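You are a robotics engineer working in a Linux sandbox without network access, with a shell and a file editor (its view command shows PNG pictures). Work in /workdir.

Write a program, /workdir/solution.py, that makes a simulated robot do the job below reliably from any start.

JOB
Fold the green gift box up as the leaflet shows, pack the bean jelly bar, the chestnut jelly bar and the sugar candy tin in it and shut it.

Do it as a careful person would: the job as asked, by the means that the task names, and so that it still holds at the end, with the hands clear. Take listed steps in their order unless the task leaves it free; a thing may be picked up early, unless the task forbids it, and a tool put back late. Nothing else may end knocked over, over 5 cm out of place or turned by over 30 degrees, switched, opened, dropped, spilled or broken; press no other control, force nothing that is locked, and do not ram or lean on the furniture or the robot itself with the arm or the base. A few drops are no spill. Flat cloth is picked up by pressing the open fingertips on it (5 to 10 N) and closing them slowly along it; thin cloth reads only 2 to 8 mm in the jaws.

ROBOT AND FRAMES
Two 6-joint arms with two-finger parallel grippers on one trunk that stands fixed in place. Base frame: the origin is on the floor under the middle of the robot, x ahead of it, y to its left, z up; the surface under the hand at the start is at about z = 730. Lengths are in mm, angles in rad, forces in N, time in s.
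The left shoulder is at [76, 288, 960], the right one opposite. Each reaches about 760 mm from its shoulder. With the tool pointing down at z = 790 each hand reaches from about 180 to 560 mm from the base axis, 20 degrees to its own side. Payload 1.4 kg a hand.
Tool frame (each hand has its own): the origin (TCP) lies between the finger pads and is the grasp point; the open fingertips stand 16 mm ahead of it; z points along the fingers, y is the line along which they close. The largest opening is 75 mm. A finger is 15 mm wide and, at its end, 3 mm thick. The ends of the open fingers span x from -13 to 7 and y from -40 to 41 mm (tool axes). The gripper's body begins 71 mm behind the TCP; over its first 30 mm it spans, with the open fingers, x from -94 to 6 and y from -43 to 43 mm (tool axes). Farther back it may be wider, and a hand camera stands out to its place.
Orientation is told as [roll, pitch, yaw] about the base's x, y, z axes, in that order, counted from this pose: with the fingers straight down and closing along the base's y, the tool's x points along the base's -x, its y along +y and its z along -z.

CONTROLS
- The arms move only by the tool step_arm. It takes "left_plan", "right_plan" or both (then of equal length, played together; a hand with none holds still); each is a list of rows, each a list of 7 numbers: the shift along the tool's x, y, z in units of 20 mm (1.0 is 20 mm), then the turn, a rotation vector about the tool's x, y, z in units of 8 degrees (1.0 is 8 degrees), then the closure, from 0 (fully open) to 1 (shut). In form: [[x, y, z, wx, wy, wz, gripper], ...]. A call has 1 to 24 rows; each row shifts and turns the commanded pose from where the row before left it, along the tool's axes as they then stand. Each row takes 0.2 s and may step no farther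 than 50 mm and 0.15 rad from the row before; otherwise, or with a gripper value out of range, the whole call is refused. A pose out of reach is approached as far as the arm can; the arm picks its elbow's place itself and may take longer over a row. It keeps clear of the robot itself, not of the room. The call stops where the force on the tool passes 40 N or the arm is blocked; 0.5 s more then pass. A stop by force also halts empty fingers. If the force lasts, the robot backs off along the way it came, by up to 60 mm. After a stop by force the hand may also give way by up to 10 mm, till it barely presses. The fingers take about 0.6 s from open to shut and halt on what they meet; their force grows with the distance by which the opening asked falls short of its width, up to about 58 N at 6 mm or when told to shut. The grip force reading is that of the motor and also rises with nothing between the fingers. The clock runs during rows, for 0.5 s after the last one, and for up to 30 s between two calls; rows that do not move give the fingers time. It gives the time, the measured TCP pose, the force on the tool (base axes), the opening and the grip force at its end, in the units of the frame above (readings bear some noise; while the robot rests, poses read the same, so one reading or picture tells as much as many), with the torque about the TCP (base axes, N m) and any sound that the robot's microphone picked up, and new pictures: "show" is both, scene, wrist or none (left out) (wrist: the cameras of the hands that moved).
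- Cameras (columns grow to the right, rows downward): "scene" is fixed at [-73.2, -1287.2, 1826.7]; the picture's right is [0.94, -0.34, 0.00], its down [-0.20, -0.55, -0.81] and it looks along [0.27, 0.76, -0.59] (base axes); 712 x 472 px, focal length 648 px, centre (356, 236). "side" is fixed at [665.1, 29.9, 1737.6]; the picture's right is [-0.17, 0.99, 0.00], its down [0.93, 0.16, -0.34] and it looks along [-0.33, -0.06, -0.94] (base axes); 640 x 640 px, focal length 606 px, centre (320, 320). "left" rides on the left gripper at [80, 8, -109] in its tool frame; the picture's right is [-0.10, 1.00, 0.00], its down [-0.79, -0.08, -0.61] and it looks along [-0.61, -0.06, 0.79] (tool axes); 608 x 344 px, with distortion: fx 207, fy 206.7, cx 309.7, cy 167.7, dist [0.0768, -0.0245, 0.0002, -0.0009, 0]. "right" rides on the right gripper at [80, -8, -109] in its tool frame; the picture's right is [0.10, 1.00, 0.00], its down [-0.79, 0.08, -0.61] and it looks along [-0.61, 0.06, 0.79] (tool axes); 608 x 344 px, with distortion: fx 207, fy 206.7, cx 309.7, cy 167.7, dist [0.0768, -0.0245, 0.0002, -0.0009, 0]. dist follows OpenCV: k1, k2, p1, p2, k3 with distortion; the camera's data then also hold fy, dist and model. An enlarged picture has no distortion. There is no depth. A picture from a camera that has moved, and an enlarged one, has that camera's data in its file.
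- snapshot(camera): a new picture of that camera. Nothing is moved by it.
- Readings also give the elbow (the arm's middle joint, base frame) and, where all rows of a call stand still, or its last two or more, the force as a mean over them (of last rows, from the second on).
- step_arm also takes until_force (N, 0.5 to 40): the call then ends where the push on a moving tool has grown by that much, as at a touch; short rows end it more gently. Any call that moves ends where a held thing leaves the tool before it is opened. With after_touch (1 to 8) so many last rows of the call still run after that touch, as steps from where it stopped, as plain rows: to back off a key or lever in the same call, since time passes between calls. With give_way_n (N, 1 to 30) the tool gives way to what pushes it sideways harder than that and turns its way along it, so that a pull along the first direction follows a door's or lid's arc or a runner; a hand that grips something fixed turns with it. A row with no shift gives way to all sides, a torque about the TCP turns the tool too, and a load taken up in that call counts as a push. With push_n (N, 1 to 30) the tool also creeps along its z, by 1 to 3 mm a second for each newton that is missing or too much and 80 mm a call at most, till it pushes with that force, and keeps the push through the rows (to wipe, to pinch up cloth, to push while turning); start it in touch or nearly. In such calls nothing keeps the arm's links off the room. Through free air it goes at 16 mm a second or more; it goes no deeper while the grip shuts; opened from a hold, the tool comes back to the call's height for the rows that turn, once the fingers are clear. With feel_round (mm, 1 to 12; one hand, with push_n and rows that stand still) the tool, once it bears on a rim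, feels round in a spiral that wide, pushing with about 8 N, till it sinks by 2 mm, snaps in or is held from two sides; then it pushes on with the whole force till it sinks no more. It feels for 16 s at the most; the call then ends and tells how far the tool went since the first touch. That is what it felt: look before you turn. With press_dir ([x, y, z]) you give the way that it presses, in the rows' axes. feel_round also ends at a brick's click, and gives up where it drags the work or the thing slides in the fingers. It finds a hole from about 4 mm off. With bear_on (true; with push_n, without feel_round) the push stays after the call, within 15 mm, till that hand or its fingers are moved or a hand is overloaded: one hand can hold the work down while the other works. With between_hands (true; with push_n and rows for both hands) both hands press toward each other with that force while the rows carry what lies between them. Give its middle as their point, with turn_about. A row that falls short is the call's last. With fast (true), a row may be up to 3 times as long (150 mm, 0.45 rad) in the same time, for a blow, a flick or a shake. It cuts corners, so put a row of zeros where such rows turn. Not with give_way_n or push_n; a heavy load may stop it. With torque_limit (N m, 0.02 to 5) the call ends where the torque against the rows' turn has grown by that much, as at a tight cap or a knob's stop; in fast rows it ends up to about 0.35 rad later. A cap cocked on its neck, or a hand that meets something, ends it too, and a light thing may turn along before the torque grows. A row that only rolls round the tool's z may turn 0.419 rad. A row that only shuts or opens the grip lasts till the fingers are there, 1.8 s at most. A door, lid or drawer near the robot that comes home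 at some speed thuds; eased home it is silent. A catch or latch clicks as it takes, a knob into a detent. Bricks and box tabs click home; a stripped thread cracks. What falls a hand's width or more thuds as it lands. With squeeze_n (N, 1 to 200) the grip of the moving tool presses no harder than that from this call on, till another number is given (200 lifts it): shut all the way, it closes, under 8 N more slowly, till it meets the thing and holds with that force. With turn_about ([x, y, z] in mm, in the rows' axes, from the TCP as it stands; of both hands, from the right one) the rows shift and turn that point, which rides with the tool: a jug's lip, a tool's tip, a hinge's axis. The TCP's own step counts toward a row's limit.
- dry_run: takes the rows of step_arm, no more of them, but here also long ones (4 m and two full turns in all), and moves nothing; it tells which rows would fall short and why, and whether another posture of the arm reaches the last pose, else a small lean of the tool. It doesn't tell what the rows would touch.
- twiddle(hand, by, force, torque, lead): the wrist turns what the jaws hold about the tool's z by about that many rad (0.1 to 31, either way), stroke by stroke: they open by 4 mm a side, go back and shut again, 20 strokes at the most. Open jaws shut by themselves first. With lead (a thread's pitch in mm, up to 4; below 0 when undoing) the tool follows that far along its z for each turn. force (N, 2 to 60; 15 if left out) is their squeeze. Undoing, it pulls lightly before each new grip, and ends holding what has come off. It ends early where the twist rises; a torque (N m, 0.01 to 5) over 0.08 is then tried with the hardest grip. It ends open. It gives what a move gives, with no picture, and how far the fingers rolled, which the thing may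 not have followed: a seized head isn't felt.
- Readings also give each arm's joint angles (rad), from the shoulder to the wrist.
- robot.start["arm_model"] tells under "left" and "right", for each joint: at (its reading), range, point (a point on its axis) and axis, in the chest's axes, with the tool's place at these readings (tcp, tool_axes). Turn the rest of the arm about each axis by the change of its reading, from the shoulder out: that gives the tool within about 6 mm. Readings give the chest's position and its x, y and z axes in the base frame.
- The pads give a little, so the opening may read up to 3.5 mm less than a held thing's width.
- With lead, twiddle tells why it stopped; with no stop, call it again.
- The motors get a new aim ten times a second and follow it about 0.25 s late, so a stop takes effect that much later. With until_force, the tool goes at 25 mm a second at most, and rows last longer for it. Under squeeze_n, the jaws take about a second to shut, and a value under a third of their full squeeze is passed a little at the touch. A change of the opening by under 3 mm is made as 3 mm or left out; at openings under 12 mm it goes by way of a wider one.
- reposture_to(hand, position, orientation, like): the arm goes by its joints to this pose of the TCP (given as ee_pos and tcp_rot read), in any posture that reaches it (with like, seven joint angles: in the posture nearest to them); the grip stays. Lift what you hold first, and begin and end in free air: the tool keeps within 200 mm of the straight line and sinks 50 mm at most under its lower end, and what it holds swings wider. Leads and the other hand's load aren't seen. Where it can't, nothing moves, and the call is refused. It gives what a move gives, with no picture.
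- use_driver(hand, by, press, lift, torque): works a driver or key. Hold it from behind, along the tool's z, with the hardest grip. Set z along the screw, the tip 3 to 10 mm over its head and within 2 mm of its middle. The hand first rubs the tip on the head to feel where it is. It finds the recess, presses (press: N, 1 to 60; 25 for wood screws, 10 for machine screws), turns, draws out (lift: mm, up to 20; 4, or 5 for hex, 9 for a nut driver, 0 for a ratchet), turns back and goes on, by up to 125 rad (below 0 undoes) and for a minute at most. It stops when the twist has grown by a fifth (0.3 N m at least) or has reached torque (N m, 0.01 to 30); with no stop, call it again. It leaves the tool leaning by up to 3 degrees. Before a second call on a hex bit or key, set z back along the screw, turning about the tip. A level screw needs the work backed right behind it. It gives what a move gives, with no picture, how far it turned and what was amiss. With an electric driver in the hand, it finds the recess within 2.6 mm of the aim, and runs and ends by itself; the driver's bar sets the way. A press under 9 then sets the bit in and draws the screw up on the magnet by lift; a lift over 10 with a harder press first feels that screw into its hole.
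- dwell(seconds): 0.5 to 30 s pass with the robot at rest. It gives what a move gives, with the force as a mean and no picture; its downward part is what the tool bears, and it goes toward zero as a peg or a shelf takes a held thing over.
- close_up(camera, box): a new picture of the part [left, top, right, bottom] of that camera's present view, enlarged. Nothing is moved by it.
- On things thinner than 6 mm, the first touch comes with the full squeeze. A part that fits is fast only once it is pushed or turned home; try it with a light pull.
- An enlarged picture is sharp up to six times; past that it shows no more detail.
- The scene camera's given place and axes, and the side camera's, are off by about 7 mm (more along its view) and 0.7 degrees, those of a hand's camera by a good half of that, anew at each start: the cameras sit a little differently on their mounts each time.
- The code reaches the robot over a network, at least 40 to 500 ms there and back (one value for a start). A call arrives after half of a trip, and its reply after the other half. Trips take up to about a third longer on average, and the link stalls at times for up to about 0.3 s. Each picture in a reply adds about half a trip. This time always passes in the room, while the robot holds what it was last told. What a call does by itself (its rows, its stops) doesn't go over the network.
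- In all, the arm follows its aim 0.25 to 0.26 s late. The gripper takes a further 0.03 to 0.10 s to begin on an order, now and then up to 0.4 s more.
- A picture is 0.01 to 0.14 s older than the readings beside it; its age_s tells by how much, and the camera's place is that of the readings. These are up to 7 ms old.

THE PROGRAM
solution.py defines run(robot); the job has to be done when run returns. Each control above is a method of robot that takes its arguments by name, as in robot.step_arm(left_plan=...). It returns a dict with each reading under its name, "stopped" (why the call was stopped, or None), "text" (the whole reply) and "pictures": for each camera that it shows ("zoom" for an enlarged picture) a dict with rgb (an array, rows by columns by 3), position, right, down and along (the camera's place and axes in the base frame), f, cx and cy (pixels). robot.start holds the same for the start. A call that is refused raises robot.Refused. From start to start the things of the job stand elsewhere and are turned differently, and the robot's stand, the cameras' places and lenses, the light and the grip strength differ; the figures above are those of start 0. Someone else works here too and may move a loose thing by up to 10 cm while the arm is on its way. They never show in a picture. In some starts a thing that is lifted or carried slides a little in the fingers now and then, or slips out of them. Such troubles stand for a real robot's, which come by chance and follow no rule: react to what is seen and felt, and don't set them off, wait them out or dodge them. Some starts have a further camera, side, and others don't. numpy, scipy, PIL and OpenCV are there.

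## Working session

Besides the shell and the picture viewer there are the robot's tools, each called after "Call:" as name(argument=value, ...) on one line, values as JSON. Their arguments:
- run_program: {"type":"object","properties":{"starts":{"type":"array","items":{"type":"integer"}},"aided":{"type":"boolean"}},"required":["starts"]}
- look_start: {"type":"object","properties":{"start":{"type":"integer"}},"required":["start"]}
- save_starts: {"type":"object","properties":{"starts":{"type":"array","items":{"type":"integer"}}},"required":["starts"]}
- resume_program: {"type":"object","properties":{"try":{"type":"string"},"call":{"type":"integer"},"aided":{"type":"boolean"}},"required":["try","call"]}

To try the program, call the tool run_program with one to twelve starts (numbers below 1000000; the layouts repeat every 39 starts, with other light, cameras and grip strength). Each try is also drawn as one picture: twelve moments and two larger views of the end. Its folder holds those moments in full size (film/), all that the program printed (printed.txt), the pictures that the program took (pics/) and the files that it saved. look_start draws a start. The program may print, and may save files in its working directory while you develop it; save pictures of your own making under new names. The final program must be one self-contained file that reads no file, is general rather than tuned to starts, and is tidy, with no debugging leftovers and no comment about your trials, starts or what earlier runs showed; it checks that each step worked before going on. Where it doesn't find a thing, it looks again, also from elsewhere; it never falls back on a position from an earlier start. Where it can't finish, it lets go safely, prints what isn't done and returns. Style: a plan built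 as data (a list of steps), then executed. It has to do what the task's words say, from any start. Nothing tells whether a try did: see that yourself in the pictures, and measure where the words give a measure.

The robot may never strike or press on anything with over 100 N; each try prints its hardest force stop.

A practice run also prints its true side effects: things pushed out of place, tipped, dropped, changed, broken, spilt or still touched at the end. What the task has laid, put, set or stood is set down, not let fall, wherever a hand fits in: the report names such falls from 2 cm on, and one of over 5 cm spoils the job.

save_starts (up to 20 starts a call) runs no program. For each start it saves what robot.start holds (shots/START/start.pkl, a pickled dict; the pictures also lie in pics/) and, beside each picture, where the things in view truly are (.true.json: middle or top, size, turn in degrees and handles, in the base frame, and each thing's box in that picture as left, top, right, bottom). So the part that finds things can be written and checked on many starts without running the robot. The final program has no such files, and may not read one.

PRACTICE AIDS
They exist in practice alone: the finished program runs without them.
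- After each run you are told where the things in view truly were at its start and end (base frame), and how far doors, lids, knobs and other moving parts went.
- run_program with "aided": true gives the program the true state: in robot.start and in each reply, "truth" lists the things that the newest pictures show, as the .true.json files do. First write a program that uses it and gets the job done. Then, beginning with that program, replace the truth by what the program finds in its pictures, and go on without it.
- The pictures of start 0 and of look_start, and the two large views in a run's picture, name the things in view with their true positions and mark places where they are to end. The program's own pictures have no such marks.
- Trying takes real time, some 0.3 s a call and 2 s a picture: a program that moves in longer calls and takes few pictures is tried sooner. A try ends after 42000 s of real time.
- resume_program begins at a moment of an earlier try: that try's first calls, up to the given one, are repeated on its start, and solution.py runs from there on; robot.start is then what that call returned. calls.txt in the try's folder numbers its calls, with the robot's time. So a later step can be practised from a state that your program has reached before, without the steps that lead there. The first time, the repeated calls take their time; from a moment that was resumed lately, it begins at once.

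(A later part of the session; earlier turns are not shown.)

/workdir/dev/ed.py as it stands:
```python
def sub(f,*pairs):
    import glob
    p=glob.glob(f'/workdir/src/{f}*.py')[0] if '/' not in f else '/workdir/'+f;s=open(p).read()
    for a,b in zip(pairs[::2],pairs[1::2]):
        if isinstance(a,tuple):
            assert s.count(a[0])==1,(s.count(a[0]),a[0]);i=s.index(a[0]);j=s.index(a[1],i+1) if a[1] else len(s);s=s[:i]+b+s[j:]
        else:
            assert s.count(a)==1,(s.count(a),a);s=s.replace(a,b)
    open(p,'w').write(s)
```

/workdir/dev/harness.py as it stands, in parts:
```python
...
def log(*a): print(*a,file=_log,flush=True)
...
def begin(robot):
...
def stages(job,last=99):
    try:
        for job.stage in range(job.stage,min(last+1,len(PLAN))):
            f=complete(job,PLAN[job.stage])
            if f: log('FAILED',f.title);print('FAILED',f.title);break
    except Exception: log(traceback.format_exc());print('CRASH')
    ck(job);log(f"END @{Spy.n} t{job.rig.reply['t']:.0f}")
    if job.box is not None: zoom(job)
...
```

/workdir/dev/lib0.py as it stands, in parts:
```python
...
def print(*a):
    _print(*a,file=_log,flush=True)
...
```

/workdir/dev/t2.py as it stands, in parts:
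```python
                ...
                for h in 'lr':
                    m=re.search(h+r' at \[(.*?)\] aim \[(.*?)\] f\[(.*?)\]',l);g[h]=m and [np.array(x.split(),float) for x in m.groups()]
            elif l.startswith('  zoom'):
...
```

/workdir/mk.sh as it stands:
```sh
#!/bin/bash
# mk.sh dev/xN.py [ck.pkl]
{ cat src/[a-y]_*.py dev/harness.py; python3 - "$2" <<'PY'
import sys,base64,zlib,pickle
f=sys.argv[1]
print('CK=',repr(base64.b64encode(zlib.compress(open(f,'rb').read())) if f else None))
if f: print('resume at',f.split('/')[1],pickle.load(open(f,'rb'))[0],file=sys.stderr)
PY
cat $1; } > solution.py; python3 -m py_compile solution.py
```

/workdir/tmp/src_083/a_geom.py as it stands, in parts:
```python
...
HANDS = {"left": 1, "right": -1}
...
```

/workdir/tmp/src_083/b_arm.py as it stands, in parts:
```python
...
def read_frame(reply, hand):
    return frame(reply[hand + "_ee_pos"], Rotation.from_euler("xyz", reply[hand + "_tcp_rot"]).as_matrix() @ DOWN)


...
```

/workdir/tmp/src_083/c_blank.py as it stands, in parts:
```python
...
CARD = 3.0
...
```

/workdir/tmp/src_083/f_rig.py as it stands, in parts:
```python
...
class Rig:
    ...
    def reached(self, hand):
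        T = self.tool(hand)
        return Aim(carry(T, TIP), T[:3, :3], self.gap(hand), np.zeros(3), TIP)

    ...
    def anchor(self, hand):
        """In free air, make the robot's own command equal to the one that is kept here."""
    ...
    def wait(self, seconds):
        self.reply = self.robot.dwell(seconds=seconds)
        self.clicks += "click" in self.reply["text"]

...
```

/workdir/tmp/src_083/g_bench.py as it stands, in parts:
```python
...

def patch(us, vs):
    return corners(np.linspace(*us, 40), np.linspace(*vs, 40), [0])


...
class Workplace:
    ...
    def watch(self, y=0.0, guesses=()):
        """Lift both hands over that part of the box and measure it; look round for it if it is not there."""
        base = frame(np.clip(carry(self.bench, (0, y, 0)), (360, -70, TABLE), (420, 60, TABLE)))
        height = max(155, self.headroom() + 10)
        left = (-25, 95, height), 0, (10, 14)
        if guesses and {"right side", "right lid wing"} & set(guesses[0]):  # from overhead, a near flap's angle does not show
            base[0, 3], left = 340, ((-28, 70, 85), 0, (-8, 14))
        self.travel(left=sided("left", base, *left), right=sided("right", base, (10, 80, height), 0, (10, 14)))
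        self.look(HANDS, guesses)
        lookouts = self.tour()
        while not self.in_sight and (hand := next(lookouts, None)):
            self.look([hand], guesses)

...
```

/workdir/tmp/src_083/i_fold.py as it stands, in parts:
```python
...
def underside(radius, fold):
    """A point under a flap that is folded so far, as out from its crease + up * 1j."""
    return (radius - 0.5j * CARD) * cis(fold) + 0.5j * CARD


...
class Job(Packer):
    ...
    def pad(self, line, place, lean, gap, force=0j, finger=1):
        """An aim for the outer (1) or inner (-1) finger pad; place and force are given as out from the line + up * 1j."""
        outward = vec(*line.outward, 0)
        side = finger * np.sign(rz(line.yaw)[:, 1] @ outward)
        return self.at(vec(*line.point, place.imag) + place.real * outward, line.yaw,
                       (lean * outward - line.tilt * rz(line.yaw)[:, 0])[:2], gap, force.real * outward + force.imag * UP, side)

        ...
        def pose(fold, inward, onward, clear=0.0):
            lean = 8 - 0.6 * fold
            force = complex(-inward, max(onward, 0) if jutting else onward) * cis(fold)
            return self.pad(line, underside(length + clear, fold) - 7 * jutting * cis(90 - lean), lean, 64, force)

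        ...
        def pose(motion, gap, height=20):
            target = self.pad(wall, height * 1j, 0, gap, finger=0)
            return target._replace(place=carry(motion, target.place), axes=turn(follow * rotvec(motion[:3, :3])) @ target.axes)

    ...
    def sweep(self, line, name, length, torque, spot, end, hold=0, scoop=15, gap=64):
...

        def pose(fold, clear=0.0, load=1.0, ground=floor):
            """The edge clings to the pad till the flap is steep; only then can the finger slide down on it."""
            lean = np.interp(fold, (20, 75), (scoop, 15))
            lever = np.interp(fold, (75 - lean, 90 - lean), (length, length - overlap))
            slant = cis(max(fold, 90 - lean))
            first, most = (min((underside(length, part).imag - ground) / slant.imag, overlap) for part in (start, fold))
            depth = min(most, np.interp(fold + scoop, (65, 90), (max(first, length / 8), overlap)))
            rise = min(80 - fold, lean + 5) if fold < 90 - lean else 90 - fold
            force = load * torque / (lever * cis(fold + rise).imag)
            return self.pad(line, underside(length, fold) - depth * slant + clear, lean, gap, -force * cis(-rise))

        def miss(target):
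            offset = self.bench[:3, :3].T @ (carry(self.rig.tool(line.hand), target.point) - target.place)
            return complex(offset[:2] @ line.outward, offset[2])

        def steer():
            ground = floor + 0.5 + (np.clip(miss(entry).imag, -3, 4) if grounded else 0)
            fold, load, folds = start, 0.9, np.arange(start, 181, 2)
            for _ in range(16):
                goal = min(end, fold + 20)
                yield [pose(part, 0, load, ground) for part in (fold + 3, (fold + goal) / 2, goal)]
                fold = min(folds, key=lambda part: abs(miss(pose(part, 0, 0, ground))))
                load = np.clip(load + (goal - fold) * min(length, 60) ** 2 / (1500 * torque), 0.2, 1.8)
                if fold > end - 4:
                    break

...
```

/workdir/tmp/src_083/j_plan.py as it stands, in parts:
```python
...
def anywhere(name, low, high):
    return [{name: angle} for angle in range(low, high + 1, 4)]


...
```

```bash
cd /workdir && cut -c1-200 runs/085_start20/log.txt | head -44; cat w.sh; ls runs/085_start20/*.jpg | xargs -n1 basename | tr '\n' ' '
```

```text
  look 288 667/69 [425.  94.] -104 d[ 1. -5.]-1 t0 FW89 WT90 IW90 LS90 LFE90 LBE90 LW45 RS90 RFE90 RBE83 RW14
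> fold the left lid wing @288 t848
      . 290 l at [124. -35.   1.] aim [125. -30.   3.] f[ -0.   0. -15.] F[-0. -1. 19.] g0
  zoom 292 ([424.0, 99.0, 734.0], 257.0, 2) RS90 RBE83 RFE90 LW46 IW88 LBE90 BW2 RW15 LS89
      . 293 r at [171. 102.   8.] aim [170. 104.  11.] f[0. 0. 0.] F[-1.  2. -1.] g65 | l at [124. -35.   1.] aim [125. -30.   3.] f[ -0.   0. -15.] F[-0. -1. 19.] g0
  zoom 294 ([424.0, 99.0, 734.0], 257.0, 2) RS90 RBE83 RFE90 LW46 IW88 LBE90 BW2 RW15 LS89
      . 295 r at [172.  79.  18.] aim [170.  89.  18.] f[ 0. -3.  1.] F[ 0.  3. -1.] g66 | l at [123. -33.   2.] aim [125. -30.   3.] f[ -0.   2. -15.] F[-1. -4. 18.] g0
  zoom 296 ([424.0, 99.0, 734.0], 257.0, 2) RS90 RBE83 RFE90 LW73 IW88 LBE90 BW2 RW15 LS89
      . 297 r at [172.  75.  19.] aim [170.  72.  21.] f[-0. -4. -1.] F[0. 6. 1.] g63 | l at [123. -33.   2.] aim [125. -30.   3.] f[ -0.   2. -15.] F[-2. -4. 18.] g0
  zoom 298 ([424.0, 99.0, 734.0], 257.0, 2) RS90 RBE83 RFE90 LW84 IW88 LBE90 BW2 RW15 LS89
      . 299 r at [172.  75.  18.] aim [170.  68.  19.] f[-0. -4. -2.] F[1. 5. 2.] g63 | l at [123. -33.   2.] aim [125. -30.   3.] f[ -0.   2. -15.] F[-2. -3. 18.] g0
  zoom 300 ([424.0, 99.0, 734.0], 257.0, 2) RS90 RBE83 RFE90 LW84 IW88 LBE90 BW2 RW15 LS89
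      . 301 r at [172.  74.  18.] aim [170.  68.  19.] f[-0. -4. -3.] F[0. 6. 2.] g63 | l at [123. -33.   2.] aim [125. -30.   3.] f[ -0.   2. -15.] F[-1. -3. 18.] g0
  zoom 302 ([424.0, 99.0, 734.0], 257.0, 2) RS90 RBE83 RFE90 LW87 IW88 LBE90 BW2 RW15 LS89
      . 303 r at [172.  72.  16.] aim [170.  67.  18.] f[-0. -5. -3.] F[-1.  7.  3.] g63 | l at [123. -33.   2.] aim [125. -30.   3.] f[ -0.   3. -15.] F[-1. -3. 16.] g0
  zoom 304 ([424.0, 99.0, 734.0], 257.0, 2) RS90 RBE83 RFE90 LW93 IW88 LBE90 BW2 RW15 LS89
      . 305 r at [172.  72.  14.] aim [170.  64.  17.] f[-0. -4. -4.] F[-1.  6.  3.] g63 | l at [123. -33.   2.] aim [125. -30.   3.] f[ -0.   2. -15.] F[-1. -3. 16.] g0
  zoom 306 ([424.0, 99.0, 734.0], 257.0, 2) RS90 RBE83 RFE90 LW95 IW88 LBE90 BW2 RW15 LS89
      . 307 r at [172.  72.  12.] aim [170.  64.  16.] f[-0. -5. -5.] F[-0.  7.  3.] g63 | l at [123. -33.   2.] aim [125. -30.   3.] f[ -0.   3. -15.] F[-1. -3. 18.] g0
  zoom 308 ([424.0, 99.0, 734.0], 257.0, 2) RS90 RBE83 RFE90 LW91 IW88 LBE90 BW2 RW15 LS89
      . 309 r at [172.  73.   7.] aim [170.  63.  15.] f[-0. -5. -6.] F[-0.  6.  2.] g63 | l at [123. -33.   2.] aim [125. -30.   3.] f[ -0.   3. -15.] F[-2. -4. 17.] g0
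  zoom 310 ([424.0, 99.0, 734.0], 257.0, 2) RS90 RBE83 RFE90 LW82 IW88 LBE90 BW2 RW15 LS89
      . 311 r at [172.  73.   1.] aim [170.  61.  13.] f[-0. -4. -7.] F[-0.  6.  3.] g63 | l at [123. -33.   2.] aim [125. -30.   3.] f[ -0.   2. -15.] F[-1. -2. 18.] g0
  zoom 312 ([424.0, 99.0, 734.0], 257.0, 2) RS90 RBE83 RFE90 LW79 IW88 LBE90 BW2 RW15 LS89
      . 314 r at [172.  98.  45.] aim [170.  96.  48.] f[0. 0. 0.] F[-4.  5. -1.] g63 | l at [125. -37.   1.] aim [125. -30.   3.] f[ -0.   0. -15.] F[-2. -1. 18.] g0
  zoom 315 ([424.0, 99.0, 734.0], 256.0, 2) RS90 RBE83 RFE90 LW54 IW88 LBE90 BW2 RW15 LS89
      . 316 l at [127. -30.  17.] aim [125. -30.  17.] f[0. 0. 0.] F[-0.  1. -1.] g0
  zoom 317 ([425.0, 98.0, 731.0], 256.0, 0) RS90 RBE83 RFE90 LW54 IW88 LBE90 BW2 RW15 LS89
  look 320 676/81 [426.  93.] -104 d[ 1. -5.]-0 t0 FW89 WT90 IW90 LS90 LFE90 LBE91 LW54 RS90 RFE90 RBE83 RW14
> fold the left lid wing @320 t899
      . 322 l at [123. -35.   1.] aim [125. -30.   3.] f[ -0.   0. -15.] F[-2. -1. 18.] g0
  zoom 323 ([425.0, 98.0, 734.0], 256.0, 2) RS90 RBE83 RFE90 LW54 IW88 LBE90 BW2 RW15 LS89
      . 324 r at [171. 100.  12.] aim [170. 100.  15.] f[0. 0. 0.] F[-1.  1. -1.] g63 | l at [123. -36.   1.] aim [125. -30.   3.] f[ -0.   0. -15.] F[-1. -0. 18.] g0
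  zoom 325 ([425.0, 98.0, 734.0], 256.0, 2) RS90 RBE83 RFE90 LW54 IW88 LBE90 BW2 RW15 LS89
      . 326 r at [172.  75.  19.] aim [170.  84.  20.] f[ 0. -5.  0.] F[-0.  5.  0.] g63 | l at [122. -32.   2.] aim [125. -30.   3.] f[ -0.   3. -15.] F[ 0. -4. 14.] g0
  zoom 327 ([425.0, 98.0, 734.0], 256.0, 2) RS90 RBE83 RFE90 LW89 IW88 LBE90 BW2 RW15 LS89
      . 328 r at [172.  74.  18.] aim [170.  68.  19.] f[-0. -3. -2.] F[-0.  6.  1.] g63 | l at [123. -34.   2.] aim [125. -30.   3.] f[ -0.   2. -15.] F[-1. -3. 18.] g0
  zoom 329 ([425.0, 98.0, 734.0], 256.0, 2) RS90 RBE83 RFE90 LW89 IW88 LBE90 BW2 RW15 LS89
      . 330 r at [172.  74.  17.] aim [170.  67.  19.] f[-0. -4. -3.] F[-0.  6.  2.] g63 | l at [123. -33.   2.] aim [125. -30.   3.] f[ -0.   2. -15.] F[-1. -2. 18.] g0
  zoom 331 ([425.0, 98.0, 734.0], 256.0, 2) RS90 RBE83 RFE90 LW90 IW88 LBE90 BW2 RW15 LS89
      . 332 r at [172.  72.  16.] aim [170.  66.  18.] f[-0. -4. -3.] F[1. 6. 2.] g63 | l at [123. -33.   2.] aim [125. -30.   3.] f[ -0.   2. -15.] F[-1. -2. 17.] g0
  zoom 333 ([425.0, 98.0, 734.0], 256.0, 2) RS90 RBE83 RFE90 LW93 IW88 LBE90 BW2 RW15 LS89
      . 334 r at [172.  72.  15.] aim [170.  65.  17.] f[-0. -4. -4.] F[1. 5. 3.] g63 | l at [123. -33.   2.] aim [125. -30.   3.] f[ -0.   2. -15.] F[-2. -2. 18.] g0
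  zoom 335 ([425.0, 98.0, 734.0], 256.0, 2) RS90 RBE83 RFE90 LW95 IW88 LBE90 BW2 RW15 LS89
#!/bin/bash
# w.sh cols width n1 n2 ... : montage of look_N.jpg of the latest run (or $R)
d=${R:-$(ls -d runs/* | tail -1)}; c=$1; w=$2; shift; shift
python3 - $d $c $w "$@" <<'PY'
import sys,glob,cv2,numpy as np
d,c,w=sys.argv[1],int(sys.argv[2]),int(sys.argv[3])
fs=[f'{d}/look_{int(n):03d}.jpg' for n in sys.argv[4:]] or sorted(glob.glob(d+'/look_*.jpg'))
ims=[]
for f in fs:
    i=cv2.imread(f);ims+=np.hsplit(i,i.shape[1]//816) if i.shape[1]%816==0 else [i]
ims=[cv2.resize(i,(w,int(w*.69)),interpolation=cv2.INTER_AREA) for i in ims]
while len(ims)%c: ims.append(ims[0]*0)
cv2.imwrite('tmp/a.png',np.vstack([np.hstack(ims[i:i+c]) for i in range(0,len(ims),c)]))
PY
look_288.jpg look_292.jpg look_294.jpg look_296.jpg look_298.jpg look_300.jpg look_302.jpg look_304.jpg look_306.jpg look_308.jpg look_310.jpg look_312.jpg look_315.jpg look_317.jpg look_320.jpg look_323.jpg look_325.jpg look_327.jpg look_329.jpg look_331.jpg look_333.jpg look_335.jpg look_337.jpg look_339.jpg look_341.jpg look_343.jpg look_346.jpg look_348.jpg look_351.jpg 
```

```bash
cd /workdir && cat > sw.py <<'EOF'
#!/usr/bin/env python3
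import sys,re,glob,numpy as np
# sw.py TITLE DIR...: finger's believed polar track in each sweep
T={'lw':('fold the left lid wing','r',77,1,'LW'),'rw':('fold the right lid wing','l',77,-1,'RW'),'ls':('fold the left side','l',81.5,1,'LS'),'rs':('fold the right side','r',81.5,-1,'RS'),'fl':('fold the lid flap','r',208.7,0,'FLAP')}
title,h,c,s,key=T[sys.argv[1]]
for d in sys.argv[2:]:
  for f in sorted(glob.glob(f'runs/{d}*/log.txt')):
    on=False;o=[];prev='?'
    for l in open(f):
        if l.startswith('>'): on=title in l;o=[]
        m=re.search(r'\. \d+ '+h+r' at \[(.*?)\] aim \[(.*?)\] f\[(.*?)\]',l)
        if on and m:
            p,a,F=(np.array(x.split(),float) for x in m.groups())
            z=complex((s*p[1] if s else p[0])-c,p[2]-1.5);o.append(f'{np.degrees(np.angle(z)):.0f}/{abs(z):.0f}/{np.linalg.norm(F):.0f}')
        if l.startswith('  look'):
            r=re.search(key+r'(-?\d+(\(-?\d+\))?)',l);r=r.group(1) if r else '0'
            if on and o: print(f[5:-8].replace('start',''),prev,':',' '.join(o[:-1]),'->',r);o=[]
            prev=r
EOF
chmod +x sw.py; ./sw.py lw 073 074 075 076 079 080 084 085; echo; ./sw.py rw 075 076 079 080 084
```

```text
073_10 15 : 1/35/2 23/27/3 40/27/3 60/26/4 103/26/5 147/26/5 158/25/3 -> 99
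073_16 11(14) : -1/38/2 24/26/4 40/26/3 65/26/4 99/26/5 139/27/4 156/26/4 -> 97
073_2 11 : -4/34/2 22/25/4 35/23/3 56/23/4 92/24/5 110/21/4 130/22/4 160/22/4 -> 96
073_4 13 : 1/35/2 30/27/4 50/27/3 86/27/5 121/27/4 148/27/4 -> 92
073_5 13 : -1/36/2 25/28/4 37/28/3 60/26/4 88/25/5 134/26/5 160/25/4 -> 100
073_9 13 : -2/35/2 24/26/4 38/25/3 61/25/4 104/25/5 148/27/4 159/27/3 -> 96
074_0 13 : 1/34/2 24/28/4 40/27/3 53/27/4 94/27/5 139/25/4 159/24/4 -> 101
074_1 9(14) : -1/32/2 28/27/4 47/27/3 -> 17(24)
074_1 17(24) : -1/30/2 33/21/3 76/21/3 98/21/4 106/21/4 129/22/4 143/22/4 149/22/4 -> 91
074_4 13 : 1/35/2 27/28/4 43/27/3 70/26/4 103/27/5 145/27/5 159/27/3 -> 100
075_16 9(14) : -1/34/2 22/26/4 38/25/3 43/26/3 -> 13(20)
075_16 13(20) : -1/34/2 23/24/4 44/22/3 87/22/5 96/21/4 112/21/4 143/22/5 155/22/4 -> 95
075_6 12 : -1/36/2 22/26/4 38/25/3 59/25/4 88/25/5 106/21/5 118/21/5 149/22/5 -> 91
075_7 13 : -1/38/2 24/26/4 38/25/3 54/24/4 85/23/5 104/21/5 130/22/5 153/21/4 -> 95
075_8 7(14) : 1/36/2 24/26/4 40/26/3 44/27/3 -> 21
075_8 21 : -1/34/2 27/21/3 56/21/3 90/22/5 96/19/4 102/19/4 118/21/5 145/22/5 157/22/5 -> 96
076_12 10(14) : -2/37/2 22/26/4 38/25/3 41/25/3 -> 17(22)
076_12 17(22) : -1/34/2 24/23/3 42/22/3 85/22/5 95/22/4 111/22/4 140/22/6 160/22/4 -> 98
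076_13 13 : -2/35/2 23/27/4 40/26/3 61/25/4 109/25/5 142/25/4 160/25/4 -> 98
076_14 12 : -2/35/2 22/26/4 39/25/3 63/24/4 102/25/5 144/26/5 158/25/3 -> 97
076_15 14 : -3/33/2 23/27/3 36/26/3 65/24/4 109/25/5 145/26/4 160/25/3 -> 99
076_17 7 : -1/37/2 19/29/4 33/29/3 36/28/3 43/29/3 -> 17(20)
076_17 17(20) : -1/33/2 26/24/3 44/22/3 88/24/5 100/23/4 131/23/5 159/24/4 -> 99
076_19 13 : 1/33/2 29/26/4 44/27/3 83/26/5 97/25/4 133/27/4 153/26/4 -> 97
079_10 13 : 1/38/2 23/27/4 35/27/3 50/27/4 92/26/5 137/26/4 162/24/4 -> 101
079_11 9(14) : -1/36/2 25/25/4 43/26/3 -> 23
079_11 23 : -1/33/2 25/22/3 52/21/3 90/22/5 98/21/4 114/22/5 141/23/5 156/23/4 -> 95
079_15 16 : -1/35/2 27/26/3 44/24/3 88/24/5 108/23/4 134/23/4 158/23/4 -> 98
079_18 10(15) : -1/35/2 24/26/4 40/26/3 -> 23
079_18 23 : -1/32/2 22/25/3 40/22/3 85/22/5 101/22/4 127/22/5 157/22/4 -> 98
079_2 10(14) : -3/34/2 22/25/4 37/24/3 43/24/3 -> 17(23)
079_2 17(23) : -3/33/2 32/20/3 68/19/3 90/20/4 96/19/4 111/20/4 132/21/5 158/23/5 -> 99
079_3 12 : -1/36/2 27/28/4 43/27/3 76/25/4 119/27/5 148/26/4 -> 93
080_10 13 : -1/35/2 23/27/4 38/27/3 62/26/4 107/25/5 144/25/4 160/25/3 -> 99
080_11 10(14) : -1/36/2 24/26/4 40/26/3 43/26/3 -> 21
080_11 21 : -1/34/2 25/22/3 54/20/3 87/22/5 93/21/4 104/20/4 124/21/5 147/21/6 -> 89
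080_16 6(14) : -2/35/2 21/27/4 36/26/3 40/26/3 43/26/3 -> 17
080_16 17 : -1/32/2 27/23/3 44/24/3 87/23/5 101/21/4 116/21/5 138/22/5 156/21/4 -> 99
080_2 10(14) : -2/35/2 22/25/4 41/24/3 -> 14(21)
080_2 14(21) : -3/34/2 24/21/4 46/20/3 90/20/5 96/19/4 102/19/4 136/22/5 155/22/4 -> 94
084_20 12 : -1/35/2 24/26/4 40/26/3 59/25/4 90/26/5 106/21/4 132/22/5 157/22/4 -> 98
085_20 45 : 15/26/0 83/17/3 97/18/4 97/17/4 100/17/5 109/15/6 112/13/6 115/12/7 126/7/8 -173/4/8 -> 54
085_20 54 : 25/25/0 97/18/5 100/17/4 101/16/5 109/15/5 110/14/6 112/13/6 115/12/7 122/8/8 173/4/9 -> 56

075_16 15 : 4/39/2 29/30/3 39/31/3 42/29/4 53/28/5 122/36/6 158/31/5 -> 55
075_16 55 : 38/27/0 109/28/5 134/26/3 144/26/4 -> 90
075_6 13 : 4/40/2 29/32/4 43/31/3 47/31/4 90/26/5 121/25/4 145/23/5 -> 93
075_7 19 : 4/37/2 27/28/3 39/28/3 50/27/4 105/27/6 137/26/5 154/24/4 -> 97
075_8 12 : 2/41/2 23/29/4 33/30/3 39/30/3 42/29/4 55/28/5 124/36/7 165/26/5 -> 51
075_8 51 : 26/29/0 100/24/4 118/23/4 134/22/4 142/22/4 147/21/4 -> 92
076_12 13 : 7/38/2 28/31/4 44/31/3 47/29/4 88/27/5 120/26/5 145/23/5 149/22/4 -> 100
076_13 13 : 2/37/2 21/30/4 27/30/3 33/30/3 36/30/4 44/29/4 105/26/6 143/24/6 158/23/5 -> 101
076_14 10 : 1/41/2 25/32/4 38/32/3 42/32/3 -> 18
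076_14 18 : 2/38/2 28/27/3 40/27/3 54/25/4 107/27/6 140/26/4 155/25/4 -> 96
076_15 13 : 7/36/2 28/31/4 44/29/3 50/29/4 105/27/5 137/24/4 152/23/4 -> 52(101)
076_15 52(101) : 29/24/0 122/34/4 155/32/3 -> 52(101)
076_15 52(101) : 23/24/0 126/34/4 153/32/2 -> 99
076_17 53 : 31/28/0 95/24/5 106/22/4 118/21/4 134/20/5 143/19/4 -> 94
076_19 12 : 8/37/2 25/32/4 33/32/3 34/31/3 42/31/4 63/29/5 132/46/7 164/28/4 -> 53
076_19 53 : 32/27/0 95/23/5 109/22/4 124/20/4 134/19/4 143/18/4 148/18/4 -> 102
079_10 0 : -23/38/0 -8/26/4 6/24/4 28/23/3 70/21/4 84/21/5 93/21/5 113/20/6 136/19/6 150/17/6 -> 51(100)
079_10 51(100) : 27/26/0 121/35/4 148/33/3 -> 50(100)
079_10 50(100) : 27/26/0 122/36/4 151/32/3 -> 50(100)
079_10 50(100) : 27/26/0 122/36/4 149/32/3 -> 50(100)
079_10 50(100) : 26/27/0 120/34/4 147/32/3 -> 50(100)
079_10 50(100) : 26/27/0 120/34/4 146/31/3 -> 51(100)
079_11 24 : 2/36/2 25/25/3 39/25/3 85/23/5 115/24/5 140/22/4 155/22/4 -> 96
079_15 17 : 7/37/2 29/30/3 40/30/3 53/28/4 103/27/6 136/25/5 150/23/4 -> 99
079_18 0 : -22/37/0 -10/26/4 6/24/4 22/23/3 63/20/4 81/19/5 81/19/5 87/19/6 102/19/7 122/17/7 142/15/7 148/14/7 -> 104
079_2 29 : 4/35/2 48/21/3 79/21/4 84/21/4 87/21/5 102/20/5 117/20/6 134/19/6 148/18/6 -> 96
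079_3 0 : -18/37/0 -3/27/4 12/26/3 34/24/3 72/23/4 85/23/5 106/22/5 124/21/5 147/19/6 -> 97
080_10 0 : -23/38/0 -8/26/4 8/24/4 28/23/3 73/20/4 84/21/5 93/21/5 110/21/6 134/19/6 150/17/6 -> 99
080_11 22 : 2/39/2 26/27/3 36/26/3 60/24/4 106/25/6 131/23/5 150/23/4 -> 95
080_16 16 : 4/39/2 28/28/3 40/29/3 49/29/4 103/27/5 131/26/5 148/24/4 -> 94
080_2 15 : 4/40/2 27/30/3 39/31/3 46/30/4 86/27/5 118/26/5 141/23/5 147/23/4 -> 95
084_20 15 : 8/39/2 28/31/3 38/30/3 40/30/4 44/29/4 81/26/6 122/26/6 147/23/5 -> 97
```

```bash
cd /workdir && ./sw.py ls 076 080 084_start20; ./sw.py rs 076 080 084;  ./sw.py fl 076 080 084; cat dev/ev.py | head -30; R=runs/084_start23 ./w.sh 2 640 94 105
```

```text
076_12 10(13) : -1/44/2 25/34/4 40/33/3 43/33/3 -> 20(23)
076_12 20(23) : -1/41/2 27/28/3 59/26/3 87/26/4 100/27/4 117/28/4 134/28/4 135/28/4 136/28/5 136/28/5 138/28/6 138/28/6 139/28/6 139/28/6 141/28/7 141/28/7 141/28/7 -> 84
076_12 76 : 64/28/0 95/28/2 -> 85
076_13 11 : -1/43/2 22/34/4 39/33/3 63/32/4 93/33/4 129/33/4 136/33/4 137/33/4 139/33/4 140/32/4 141/33/4 141/33/5 141/33/5 141/33/5 -> 85
076_13 75 : 64/28/0 95/28/2 -> 85
076_14 11(13) : -1/44/2 24/33/4 40/32/3 -> 18(22)
076_14 18(22) : -1/41/2 23/29/3 51/26/3 82/27/4 104/27/4 128/29/4 136/28/4 136/28/4 136/28/4 138/29/5 139/28/5 139/28/6 139/28/6 139/28/6 141/29/6 -> 84
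076_14 75 : 62/29/0 95/28/2 -> 85
076_15 11 : -1/44/2 24/33/4 40/33/3 61/32/4 89/30/5 124/31/4 135/30/4 136/30/4 138/30/4 138/30/5 139/30/5 140/31/6 140/31/6 142/30/6 140/31/6 142/30/6 143/31/6 -> 86
076_15 70 : 51/28/0 94/25/2 -> 86
076_17 10(13) : -3/46/2 -> 15
076_17 15 : -1/43/2 21/32/3 40/31/3 77/28/4 103/29/4 128/30/4 138/29/4 138/29/4 139/30/4 139/30/4 141/29/4 141/29/5 142/30/5 -> 83
076_17 75 : 66/28/0 93/27/2 -> 84
076_19 10 : -1/44/2 23/34/4 41/34/3 -> 19
076_19 19 : 1/40/2 25/29/3 51/28/3 83/28/4 99/29/4 124/30/4 136/30/4 136/30/4 136/30/4 139/30/5 139/30/6 139/30/6 139/30/6 142/30/6 142/30/6 142/30/6 142/30/7 -> 84
076_19 78 : 65/29/0 93/29/2 93/29/2 93/29/2 -> 85
080_10 11 : -1/44/2 23/34/4 40/33/3 45/33/3 -> 19
080_10 19 : -1/41/2 27/30/3 52/29/3 83/28/4 99/28/4 128/29/4 134/28/4 136/28/4 136/28/4 136/28/5 139/28/5 139/28/6 139/28/6 139/28/6 139/28/6 141/29/6 142/29/7 -> 84
080_10 69 : 51/28/0 94/25/2 -> 85
080_11 10 : -3/43/2 22/34/4 40/32/3 -> 20
080_11 20 : -4/39/2 23/29/3 54/27/3 89/26/4 114/26/4 130/26/4 135/26/4 138/26/4 138/26/4 138/26/5 138/26/5 138/26/5 138/26/6 141/26/6 141/26/6 141/26/6 141/26/6 -> 83
080_11 76 : 68/29/0 93/29/2 -> 84
080_16 0 : -2/47/2 20/37/4 35/36/3 41/34/3 46/34/3 -> 23
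080_16 23 : -2/40/2 30/25/3 65/23/3 86/23/4 96/23/4 112/23/4 133/24/4 137/24/4 140/24/5 140/24/5 140/24/6 140/24/6 -> 82
080_16 75 : 62/29/0 91/29/2 91/29/2 91/29/2 93/29/2 93/29/2 93/29/2 -> 82
080_16 82 : 68/29/0 93/29/2 93/29/2 93/29/2 93/29/2 93/29/2 93/28/3 95/28/3 -> 82
080_2 10 : -1/43/2 22/34/4 36/33/3 45/33/3 -> 20
080_2 20 : -1/41/2 23/27/3 55/25/3 87/26/4 100/26/4 118/27/4 138/28/4 138/28/4 138/28/4 141/28/4 141/28/5 141/28/5 141/28/5 141/28/6 141/28/6 -> 82
080_2 74 : 60/27/0 95/27/2 -> 83
084_20 12 : -1/43/2 22/34/4 39/34/3 60/33/4 91/30/5 123/30/4 135/30/4 135/30/4 138/30/4 138/30/5 138/30/5 139/30/6 140/31/6 140/31/6 140/31/6 140/31/6 140/31/6 -> 85
084_20 75 : 63/28/0 93/27/2 93/27/2 -> 85
076_12 14 : 3/47/2 31/36/3 44/35/3 80/32/4 107/33/4 130/32/4 134/31/4 134/31/4 136/31/4 136/31/5 136/31/5 138/30/6 139/31/6 139/31/6 139/31/6 139/31/7 139/31/7 -> 84
076_13 16 : 2/47/2 34/35/3 50/35/3 91/36/4 119/36/3 134/35/4 136/35/4 136/35/4 138/35/4 138/35/4 138/35/4 138/35/5 140/35/5 141/36/6 141/36/6 141/36/6 141/36/6 -> 85
076_14 13 : 3/48/2 29/36/3 43/36/3 58/35/4 94/34/5 120/33/4 132/32/4 135/32/4 136/33/4 138/32/5 138/32/6 138/32/6 140/32/6 140/32/6 140/32/6 140/32/7 140/32/7 -> 86
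076_15 11 : 3/47/2 28/37/4 45/36/3 78/32/4 104/31/4 124/31/4 132/30/4 135/30/4 135/30/4 135/30/5 135/30/6 136/30/6 138/30/6 138/30/7 139/30/7 139/30/7 140/31/7 -> 86
076_17 15 : 4/46/2 33/36/3 47/36/3 82/33/4 111/33/4 129/31/4 132/30/4 134/31/4 135/30/4 135/30/5 136/31/6 136/31/6 138/30/6 138/30/7 138/30/7 139/31/7 139/31/7 -> 85
076_19 14 : 3/48/2 29/36/3 45/36/3 53/36/4 97/36/5 128/36/4 135/35/4 137/35/4 137/35/4 137/35/4 138/35/5 140/35/5 140/35/6 140/35/6 -> 85
080_10 0 : -18/44/0 1/34/4 19/32/3 40/31/3 80/31/4 109/32/4 132/32/4 138/32/4 138/32/4 138/32/4 138/32/5 140/32/5 140/32/5 141/33/6 141/33/6 141/33/6 143/32/6 -> 84
080_11 16 : 6/45/2 34/37/3 49/36/3 79/33/4 103/32/4 126/30/4 128/30/4 131/30/4 132/30/5 134/30/6 134/30/6 135/30/6 135/30/7 136/30/7 136/30/7 136/30/8 139/30/8 -> 87
080_16 16 : 3/48/2 34/35/3 49/34/3 84/33/4 111/33/4 132/32/4 135/32/4 138/32/4 138/32/4 138/32/4 139/31/5 138/32/5 139/33/6 139/33/6 140/32/6 140/32/6 140/32/6 -> 86
080_2 16 : 4/45/2 33/35/3 47/35/3 55/34/4 96/33/5 124/33/4 134/33/4 136/33/4 136/33/5 138/32/5 139/33/6 139/33/6 140/32/6 140/32/6 141/33/6 141/33/7 141/33/7 -> 87
084_20 16 : 7/44/2 35/34/3 55/34/3 87/33/4 110/31/4 126/30/4 128/30/4 131/30/4 131/30/5 132/29/6 134/30/6 134/30/7 134/30/7 135/29/7 136/30/8 136/30/8 138/29/9 -> 86
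076_12 0 : -1/23/2 14/22/4 32/22/4 72/20/5 102/22/5 121/23/4 -> 65
076_13 0 : -1/24/2 14/23/4 34/22/4 73/21/5 104/23/5 123/23/4 -> 67
076_14 0 : -1/23/2 14/22/4 38/22/4 76/21/5 107/23/5 123/23/4 -> 71
076_15 0 : 1/23/2 24/21/4 60/20/4 84/21/5 103/21/5 118/21/4 -> 64(66)
076_17 0 : 1/23/2 17/22/4 37/21/4 79/22/5 104/23/5 119/24/4 -> 62
076_19 0 : 1/24/2 16/23/4 27/23/4 45/22/5 99/24/6 124/25/4 -> 69
080_10 0 : -4/24/2 14/23/4 29/22/4 67/21/5 107/23/5 125/24/4 -> 66(69)
080_11 0 : 6/25/2 10/25/4 18/24/4 40/24/5 87/24/6 120/24/5 -> 71(68)
080_16 0 : -1/24/2 9/24/4 22/23/4 55/21/4 100/22/6 123/23/4 -> 66
080_2 0 : -1/28/2 14/27/4 21/26/4 42/26/4 96/26/6 125/27/6 -> 70
084_20 0 : 6/25/2 13/24/4 23/24/4 44/24/4 82/23/6 113/25/5 -> 64
# ev.py DIR [from to]: re-run the tracker along a run's saved looks, print angle errors
exec(open('/workdir/dev/load.py').read())
SHORT={'left side':'LS','right side':'RS','left front ear':'LFE','right front ear':'RFE','left back ear':'LBE','right back ear':'RBE','front wall':'FW','wall top':'WT','inner wall':'IW','back wall':'BW','lid':'LID','lid flap':'FLAP','left lid wing':'LW','right lid wing':'RW'}
def drawn(views,fit):
    ims=[];fr=panel_frames(fit.box,fit.folds)
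    for v,c in zip(views,fit.cameras):
        im=cv2.resize(np.clip(v.rgb*1.25,0,255).astype(np.uint8),None,fx=2,fy=2,interpolation=cv2.INTER_CUBIC);e=match_edges(v,c,fr,3)
        for q,o in zip(v.project(e.point),e.found&(abs(e.offset)<1.2)): cv2.circle(im,tuple(np.round(q*2+.5).astype(int)),1,(255,255,0) if o else (255,0,0),-1)
        ims.append(im[:560,200:1016])
    return ims
if __name__=='__main__':
    d=sys.argv[1];lo,hi=(list(map(int,sys.argv[2:]))+[0,9999][len(sys.argv)-2:])[:2]
    folds=None;ims=[]
    for f in sorted(glob.glob(f'runs/{d}/v_*.pkl')):
        n=int(f[-7:-4])
        if not lo<=n<=hi: continue
        box,views,truth,f0,guesses=load(f,True)
        if guesses and list(guesses[0])==['back wall']: guesses=[{'back wall':a,'lid':b} for a in range(0,60,4) for b in range(0,40,4)]
        if f0['front wall']>78: f0.update(SEATED)
        t0=time.time();fit=track_blank(views,box,folds or f0,guesses,SEATED if (folds or f0)['front wall']>78 else ());folds=fit.folds
        if folds['front wall']>78: folds.update(SEATED)
        tr={k:truth['green gift box '+k]['now'] for k in CREASES if 'green gift box '+k in truth};b=truth['green gift box']
        print(n,f'{fit.hits.sum()}/{fit.misses.sum()} {time.time()-t0:.1f}s',(fit.box[:2,3]-b['centre'][:2]).round(1),' '.join(f'{SHORT[k]}{folds[k]:.0f}({a:.0f})' for k,a in tr.items() if abs(a-folds[k])>3.5))
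        ims+=drawn(views,fit)
    mont(ims[-4:],2)
```

View /workdir/tmp/a.png

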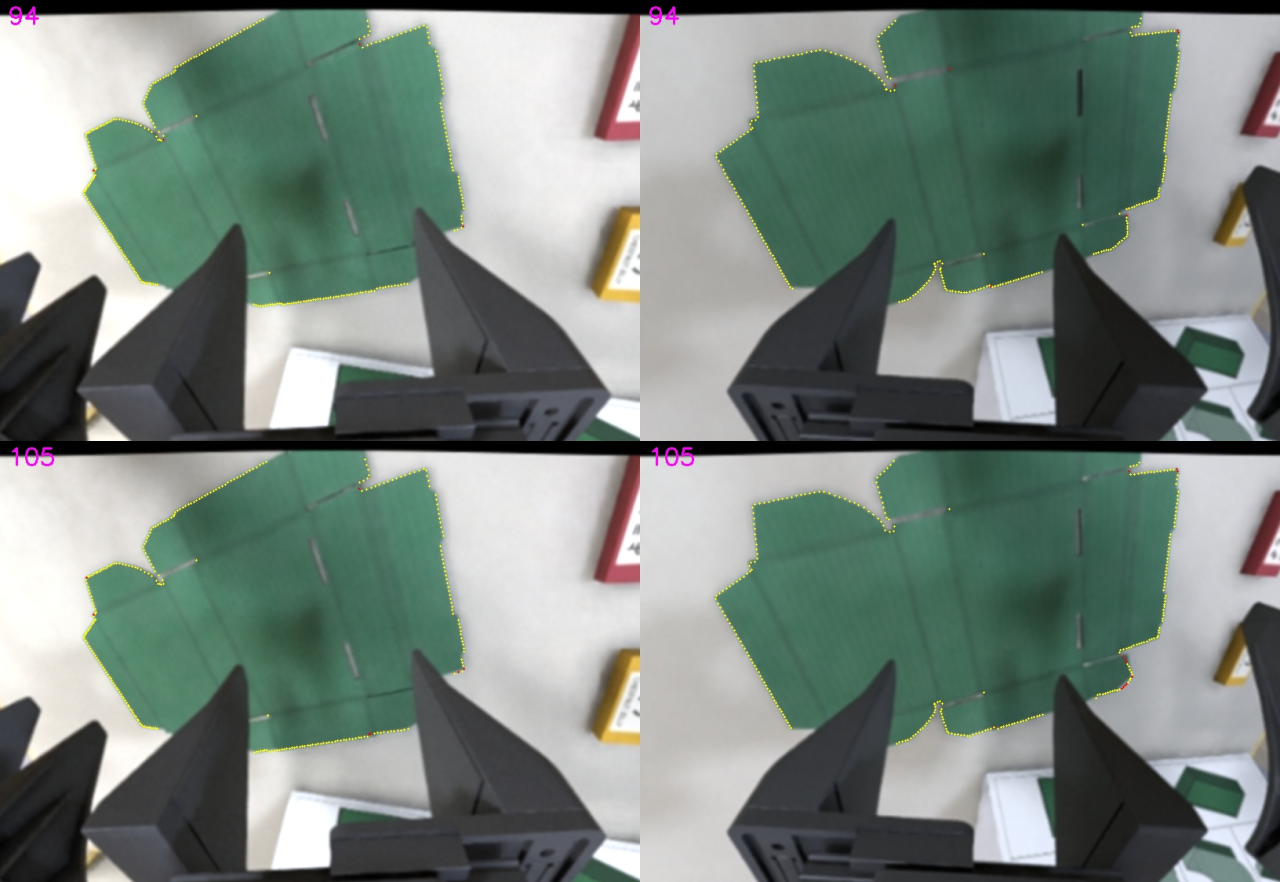

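```bash
cd /workdir && cat > /tmp/edit2.py <<'EOF'
exec(open('dev/ed.py').read())
sub('g', '''

def patch(us, vs):''', '''# From overhead, these flaps' angles do not show: the left hand looks at them from low down.
FLAP_VIEWS = {**dict.fromkeys(("left side", "left lid wing"), ((10, 70, 100), 0, (-22, 14))),
              **dict.fromkeys(("right side", "right lid wing"), ((-28, 70, 85), 0, (-8, 14)))}


def patch(us, vs):''',
'''        if guesses and {"right side", "right lid wing"} & set(guesses[0]):  # from overhead, a near flap's angle does not show
            base[0, 3], left = 340, ((-28, 70, 85), 0, (-8, 14))
''', '''        for name in FLAP_VIEWS.keys() & (guesses[0] if guesses else ()):
            base[0, 3], left = 340, FLAP_VIEWS[name]
''')
sub('i', 'def pose(fold, clear=0.0, load=1.0, ground=floor):', 'def pose(fold, clear=0.0, load=1.0, ground=floor, climb=0.0):',
'else 90 - fold\n', 'else 90 - fold + climb\n',
'''            fold, load, folds = start, 0.9, np.arange(start, 181, 2)
''', '''            fold, load, climb, folds = start, 0.9, 0.0, np.arange(start, 181, 2)
''',
'yield [pose(part, 0, load, ground) for part', 'yield [pose(part, 0, load, ground, climb) for part',
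'''                if fold > end - 4:
''', '''                sunk = 22 - abs(underside(length - overlap, fold) + miss(pose(fold, 0, 0, ground)))
                climb = np.clip(6 * sunk, 0, 30)  # a finger that slides toward the crease pushes more toward the edge
                if fold > end - 4:
''')
EOF
python3 /tmp/edit2.py; sed -n '/def sweep/,/def tuck/p' src/i_fold.py
```

```text
    def sweep(self, line, name, length, torque, spot, end, hold=0, scoop=15, gap=64):
        """Put a finger, leaning by scoop, under a flap that stands off the table and fold the flap to end."""
        aloft = name == "lid flap" and self.folds[name] < 15
        start, overlap, floor = 18 if aloft else self.folds[name], max(13, length / 8), 3.5
        if self.overhangs(line, length):
            scoop, floor = 25, -12
        elif start < 11 and length < 50:
            end, hold = 52, 0  # with so little hold on the flap, it is only loosened further

        def pose(fold, clear=0.0, load=1.0, ground=floor, climb=0.0):
            """The edge clings to the pad till the flap is steep; only then can the finger slide down on it."""
            lean = np.interp(fold, (20, 75), (scoop, 15))
            lever = np.interp(fold, (75 - lean, 90 - lean), (length, length - overlap))
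            slant = cis(max(fold, 90 - lean))
            first, most = (min((underside(length, part).imag - ground) / slant.imag, overlap) for part in (start, fold))
            depth = min(most, np.interp(fold + scoop, (65, 90), (max(first, length / 8), overlap)))
            rise = min(80 - fold, lean + 5) if fold < 90 - lean else 90 - fold + climb
            force = load * torque / (lever * cis(fold + rise).imag)
            return self.pad(line, underside(length, fold) - depth * slant + clear, lean, gap, -force * cis(-rise))

        def miss(target):
            offset = self.bench[:3, :3].T @ (carry(self.rig.tool(line.hand), target.point) - target.place)
            return complex(offset[:2] @ line.outward, offset[2])

        def steer():
            ground = floor + 0.5 + (np.clip(miss(entry).imag, -3, 4) if grounded else 0)
            fold, load, climb, folds = start, 0.9, 0.0, np.arange(start, 181, 2)
            for _ in range(16):
                goal = min(end, fold + 20)
                yield [pose(part, 0, load, ground, climb) for part in (fold + 3, (fold + goal) / 2, goal)]
                fold = min(folds, key=lambda part: abs(miss(pose(part, 0, 0, ground))))
                load = np.clip(load + (goal - fold) * min(length, 60) ** 2 / (1500 * torque), 0.2, 1.8)
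                sunk = 22 - abs(underside(length - overlap, fold) + miss(pose(fold, 0, 0, ground)))
                climb = np.clip(6 * sunk, 0, 30)  # a finger that slides toward the crease pushes more toward the edge
                if fold > end - 4:
                    break

        back, away, entry = min(end, 100), scoop * 2 / 3, pose(start, 0 if aloft else 6, 0)
        grounded = floor > 0 and entry.place[2] < TABLE + 4
        self.work(line.hand, [
            Stroke([raised(pose(start, away + 2, 0), 14), raised(pose(start, away, 0), floor + 5), raised(entry, floor + 5),
                    raised(entry, floor + 4), entry._replace(force=-2 * grounded * UP)], 40),
            Stroke([pose(fold) for fold in np.linspace(start, end, 20)], max(30, length / 3), hold, steer),
            Stroke([pose(fold, 0, load) for fold, load in zip(np.linspace(end, back, 4), (0.5, 0.4, 0.3, 0.2))]
                   + [pose(back - 25, 8, 0), raised(pose(back - 25, 12, 0), length + 15)], 60),
        ], spot, [(self.box, {**self.folds, "back wall": 0, name: fold}) for fold in (min(end, 90), end)], before=int(aloft))

    def tuck(self, hand, name, spot, end, hold=0):
```

```bash
cd /workdir && cat > /tmp/edit3.py <<'EOF'
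exec(open('dev/ed.py').read())
sub('i', '''                sunk = 22 - abs(underside(length - overlap, fold) + miss(pose(fold, 0, 0, ground)))
                climb = np.clip(6 * sunk, 0, 30)  # a finger that slides toward the crease pushes more toward the edge
''', '''                radius = abs(miss(self.pad(line, 0.5j * CARD, 0, gap)))
                climb = np.interp(radius, (17, 21.5), (30, 0))  # a finger that slides to the crease is turned back toward the edge
''')
EOF
python3 /tmp/edit3.py; cat > dev/e7.py <<'EOF'
ZOOMS=('fold the left lid',)
def run(robot):
    job=begin(robot);rig=job.rig;rig.wait(0.5)
    for h,a in rig.arms.items(): a.command=read_frame(rig.reply,h);a.adrift=True;rig.anchor(h)
    rig.aims={h:rig.reached(h) for h in HANDS}
    job.watch(-90,anywhere('left lid wing',0,116))
    stages(job,6)
EOF
./mk.sh dev/e7.py runs/084_start20/ck_282.pkl
```

```text
resume at 084_start20 282
```

Call:
resume_program(try="083_start20", call=377, aided=true)

```text
start 20: the program ran to its end; ended at 939 s after 54 calls; force stops 0; side effects: none; picture: runs/086_start20/film.png
truly, at the start (base frame, mm): green gift box middle [459.0, -96.0, 731.0], turned -71.0 degrees; bean jelly bar middle [498.0, 146.0, 739.0], turned 116.0 degrees; green gift box inside top [460.0, -95.0, 733.0], turned -71.0 degrees; chestnut jelly bar middle [412.0, 231.0, 739.0], turned 1.0 degrees; sugar candy tin middle [383.0, -316.0, 739.0], turned 37.0 degrees; green gift box inner wall middle [339.0, -138.0, 731.0], turned to 0.0 degrees (shut 90.0, open 0.0); green gift box wall top middle [361.0, -130.0, 731.0], turned to -0.0 degrees (shut 90.0, open 0.0); green gift box front wall middle [383.0, -122.0, 731.0], turned to -0.0 degrees (shut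 90.0, open 0.0); green gift box left front ear middle [348.0, -27.0, 731.0], turned to -0.0 degrees (shut 90.0, open 0.0); green gift box right front ear middle [416.0, -219.0, 731.0], turned to -0.0 degrees (shut 90.0, open 0.0); green gift box left side middle [425.0, 1.0, 731.0], turned to 0.0 degrees (shut 90.0, open 0.0); green gift box right side middle [493.0, -192.0, 731.0], turned to 0.0 degrees (shut 90.0, open 0.0); green gift box back wall middle [534.0, -69.0, 731.0], turned to -0.0 degrees (shut 90.0, open 0.0); green gift box left back ear middle [499.0, 27.0, 731.0], turned to 0.0 degrees (shut 90.0, open 0.0); green gift box right back ear middle [567.0, -165.0, 731.0], turned to 0.0 degrees (shut 90.0, open 0.0); green gift box lid middle [604.0, -44.0, 731.0], turned to -0.0 degrees (shut 90.0, open 0.0)
truly, at the end (base frame, mm): green gift box middle [424.0, 99.0, 731.0], turned 167.0 degrees; bean jelly bar middle [443.0, 360.0, 739.0], turned -179.0 degrees; green gift box inside top [424.0, 97.0, 733.0], turned 167.0 degrees; chestnut jelly bar middle [338.0, 335.0, 739.0], turned 1.0 degrees; sugar candy tin middle [303.0, 405.0, 739.0], turned 33.0 degrees; green gift box right side middle [345.0, 118.0, 752.0], turned to 89.7 degrees (shut 90.0, open 0.0); green gift box right back ear middle [354.0, 55.0, 752.0], turned to 82.9 degrees (shut 90.0, open 0.0); green gift box right front ear middle [383.0, 166.0, 752.0], turned to 89.5 degrees (shut 90.0, open 0.0); green gift box right lid wing middle [316.0, -36.0, 750.0], turned to 100.5 degrees (shut 90.0, open 0.0); green gift box back wall middle [406.0, 21.0, 732.0], turned to 2.1 degrees (shut 90.0, open 0.0); green gift box wall top middle [437.0, 153.0, 772.0], turned to 91.5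 degrees (shut 90.0, open 0.0); green gift box inner wall middle [436.0, 149.0, 752.0], turned to 87.5 degrees (shut 90.0, open 0.0); green gift box front wall middle [438.0, 156.0, 752.0], turned to 89.3 degrees (shut 90.0, open 0.0); green gift box lid middle [388.0, -51.0, 735.0], turned to -0.0 degrees (shut 90.0, open 0.0); green gift box lid flap middle [372.0, -119.0, 738.0], turned to 0.3 degrees (shut 90.0, open 0.0); green gift box left lid wing middle [462.0, -71.0, 750.0], turned to 90.7 degrees (shut 90.0, open 0.0)
truly, parts that move: green gift box inner wall turns from 90 (shut) to 0 (open) degrees: 0 at the start, 0 to 87.5 on the way, 87.5 at the end; green gift box wall top turns from 90 (shut) to 0 (open) degrees: -0 at the start, -0 to 91.5 on the way, 91.5 at the end; green gift box front wall turns from 90 (shut) to 0 (open) degrees: -0 at the start, -0 to 89.3 on the way, 89.3 at the end; green gift box left front ear turns from 90 (shut) to 0 (open) degrees: -0 at the start, -0 to -0 on the way, -0 at the end; green gift box right front ear turns from 90 (shut) to 0 (open) degrees: -0 at the start, -0 to 89.5 on the way, 89.5 at the end; green gift box left side turns from 90 (shut) to 0 (open) degrees: 0 at the start, 0 to 89.2 on the way, 89.2 at the end; green gift box right side turns from 90 (shut) to 0 (open) degrees: 0 at the start, 0 to 89.8 on the way, 89.7 at the end; green gift box back wall turns from 90 (shut) to 0 (open) degrees: -0 at the start, -0 to 2.1 on the way, 2.1 at the end
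```

```bash
cd /workdir && ./sw.py lw 086; ./sw.py rw 086; grep "look\|zoom\|!!" runs/086_start20/log.txt | cut -c1-150; R=runs/086_start20 ./w.sh 2 640 $(grep -o "look [0-9]*" runs/086_start20/log.txt | head -2 | cut -d' ' -f2)
```

```text
086_20 47 : 13/25/0 87/17/4 106/18/5 110/18/4 130/19/5 155/20/5 -> 92
086_20 16 : 7/37/2 33/29/3 44/29/3 52/27/5 95/25/5 120/24/4 142/22/5 152/20/4 -> 99
  look 288 600/73 [425.  94.] -104 d[ 1. -5.]-1 t0 FW89 WT90 IW90 LS90 LFE90 LBE90 LW47 RS90 RFE90 RBE82 RW15
  zoom 292 ([424.0, 99.0, 734.0], 257.0, 2) RS90 RBE83 RFE90 LW46 IW88 LBE90 BW2 RW15 LS89
  zoom 294 ([424.0, 99.0, 734.0], 257.0, 2) RS90 RBE83 RFE90 LW46 IW88 LBE90 BW2 RW15 LS89
  zoom 296 ([424.0, 99.0, 734.0], 257.0, 2) RS90 RBE83 RFE90 LW75 IW88 LBE90 BW2 RW15 LS89
  zoom 298 ([424.0, 99.0, 734.0], 257.0, 2) RS90 RBE83 RFE90 LW93 IW88 LBE90 BW2 RW15 LS89
  zoom 300 ([424.0, 99.0, 734.0], 257.0, 2) RS90 RBE83 RFE90 LW97 IW88 LBE90 BW2 RW15 LS89
  zoom 302 ([424.0, 99.0, 734.0], 257.0, 2) RS90 RBE83 RFE90 LW120 IW88 LBE90 BW2 RW15 LS89
  zoom 304 ([424.0, 99.0, 734.0], 257.0, 2) RS90 RBE83 RFE90 LW151 IW88 LBE90 BW2 RW15 LS89
  zoom 307 ([424.0, 99.0, 734.0], 257.0, 2) RS90 RBE83 RFE90 LW91 IW88 LBE90 BW2 RW15 LS89
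  zoom 309 ([424.0, 99.0, 731.0], 256.0, 0) RS90 RBE83 RFE90 LW91 IW88 LBE90 BW2 RW15 LS89
  look 312 606/86 [426.  94.] -104 d[ 2. -5.]-0 t0 FW89 WT90 IW90 LS90 LFE90 LBE90 LW92 RS90 RFE90 RBE83 RW16
  look 328 599/140 [426.  94.] -104 d[ 2. -5.]-1 t0 FW88 WT90 IW90(88) LS90 LFE90 LBE90 LW93 RS90 RFE90 RBE83 RW99
  zoom 329 ([424.0, 99.0, 731.0], 257.0, 0) WT92 RS90 RBE83 RFE90 LW91 IW88 FW89 BW2 RW100
```

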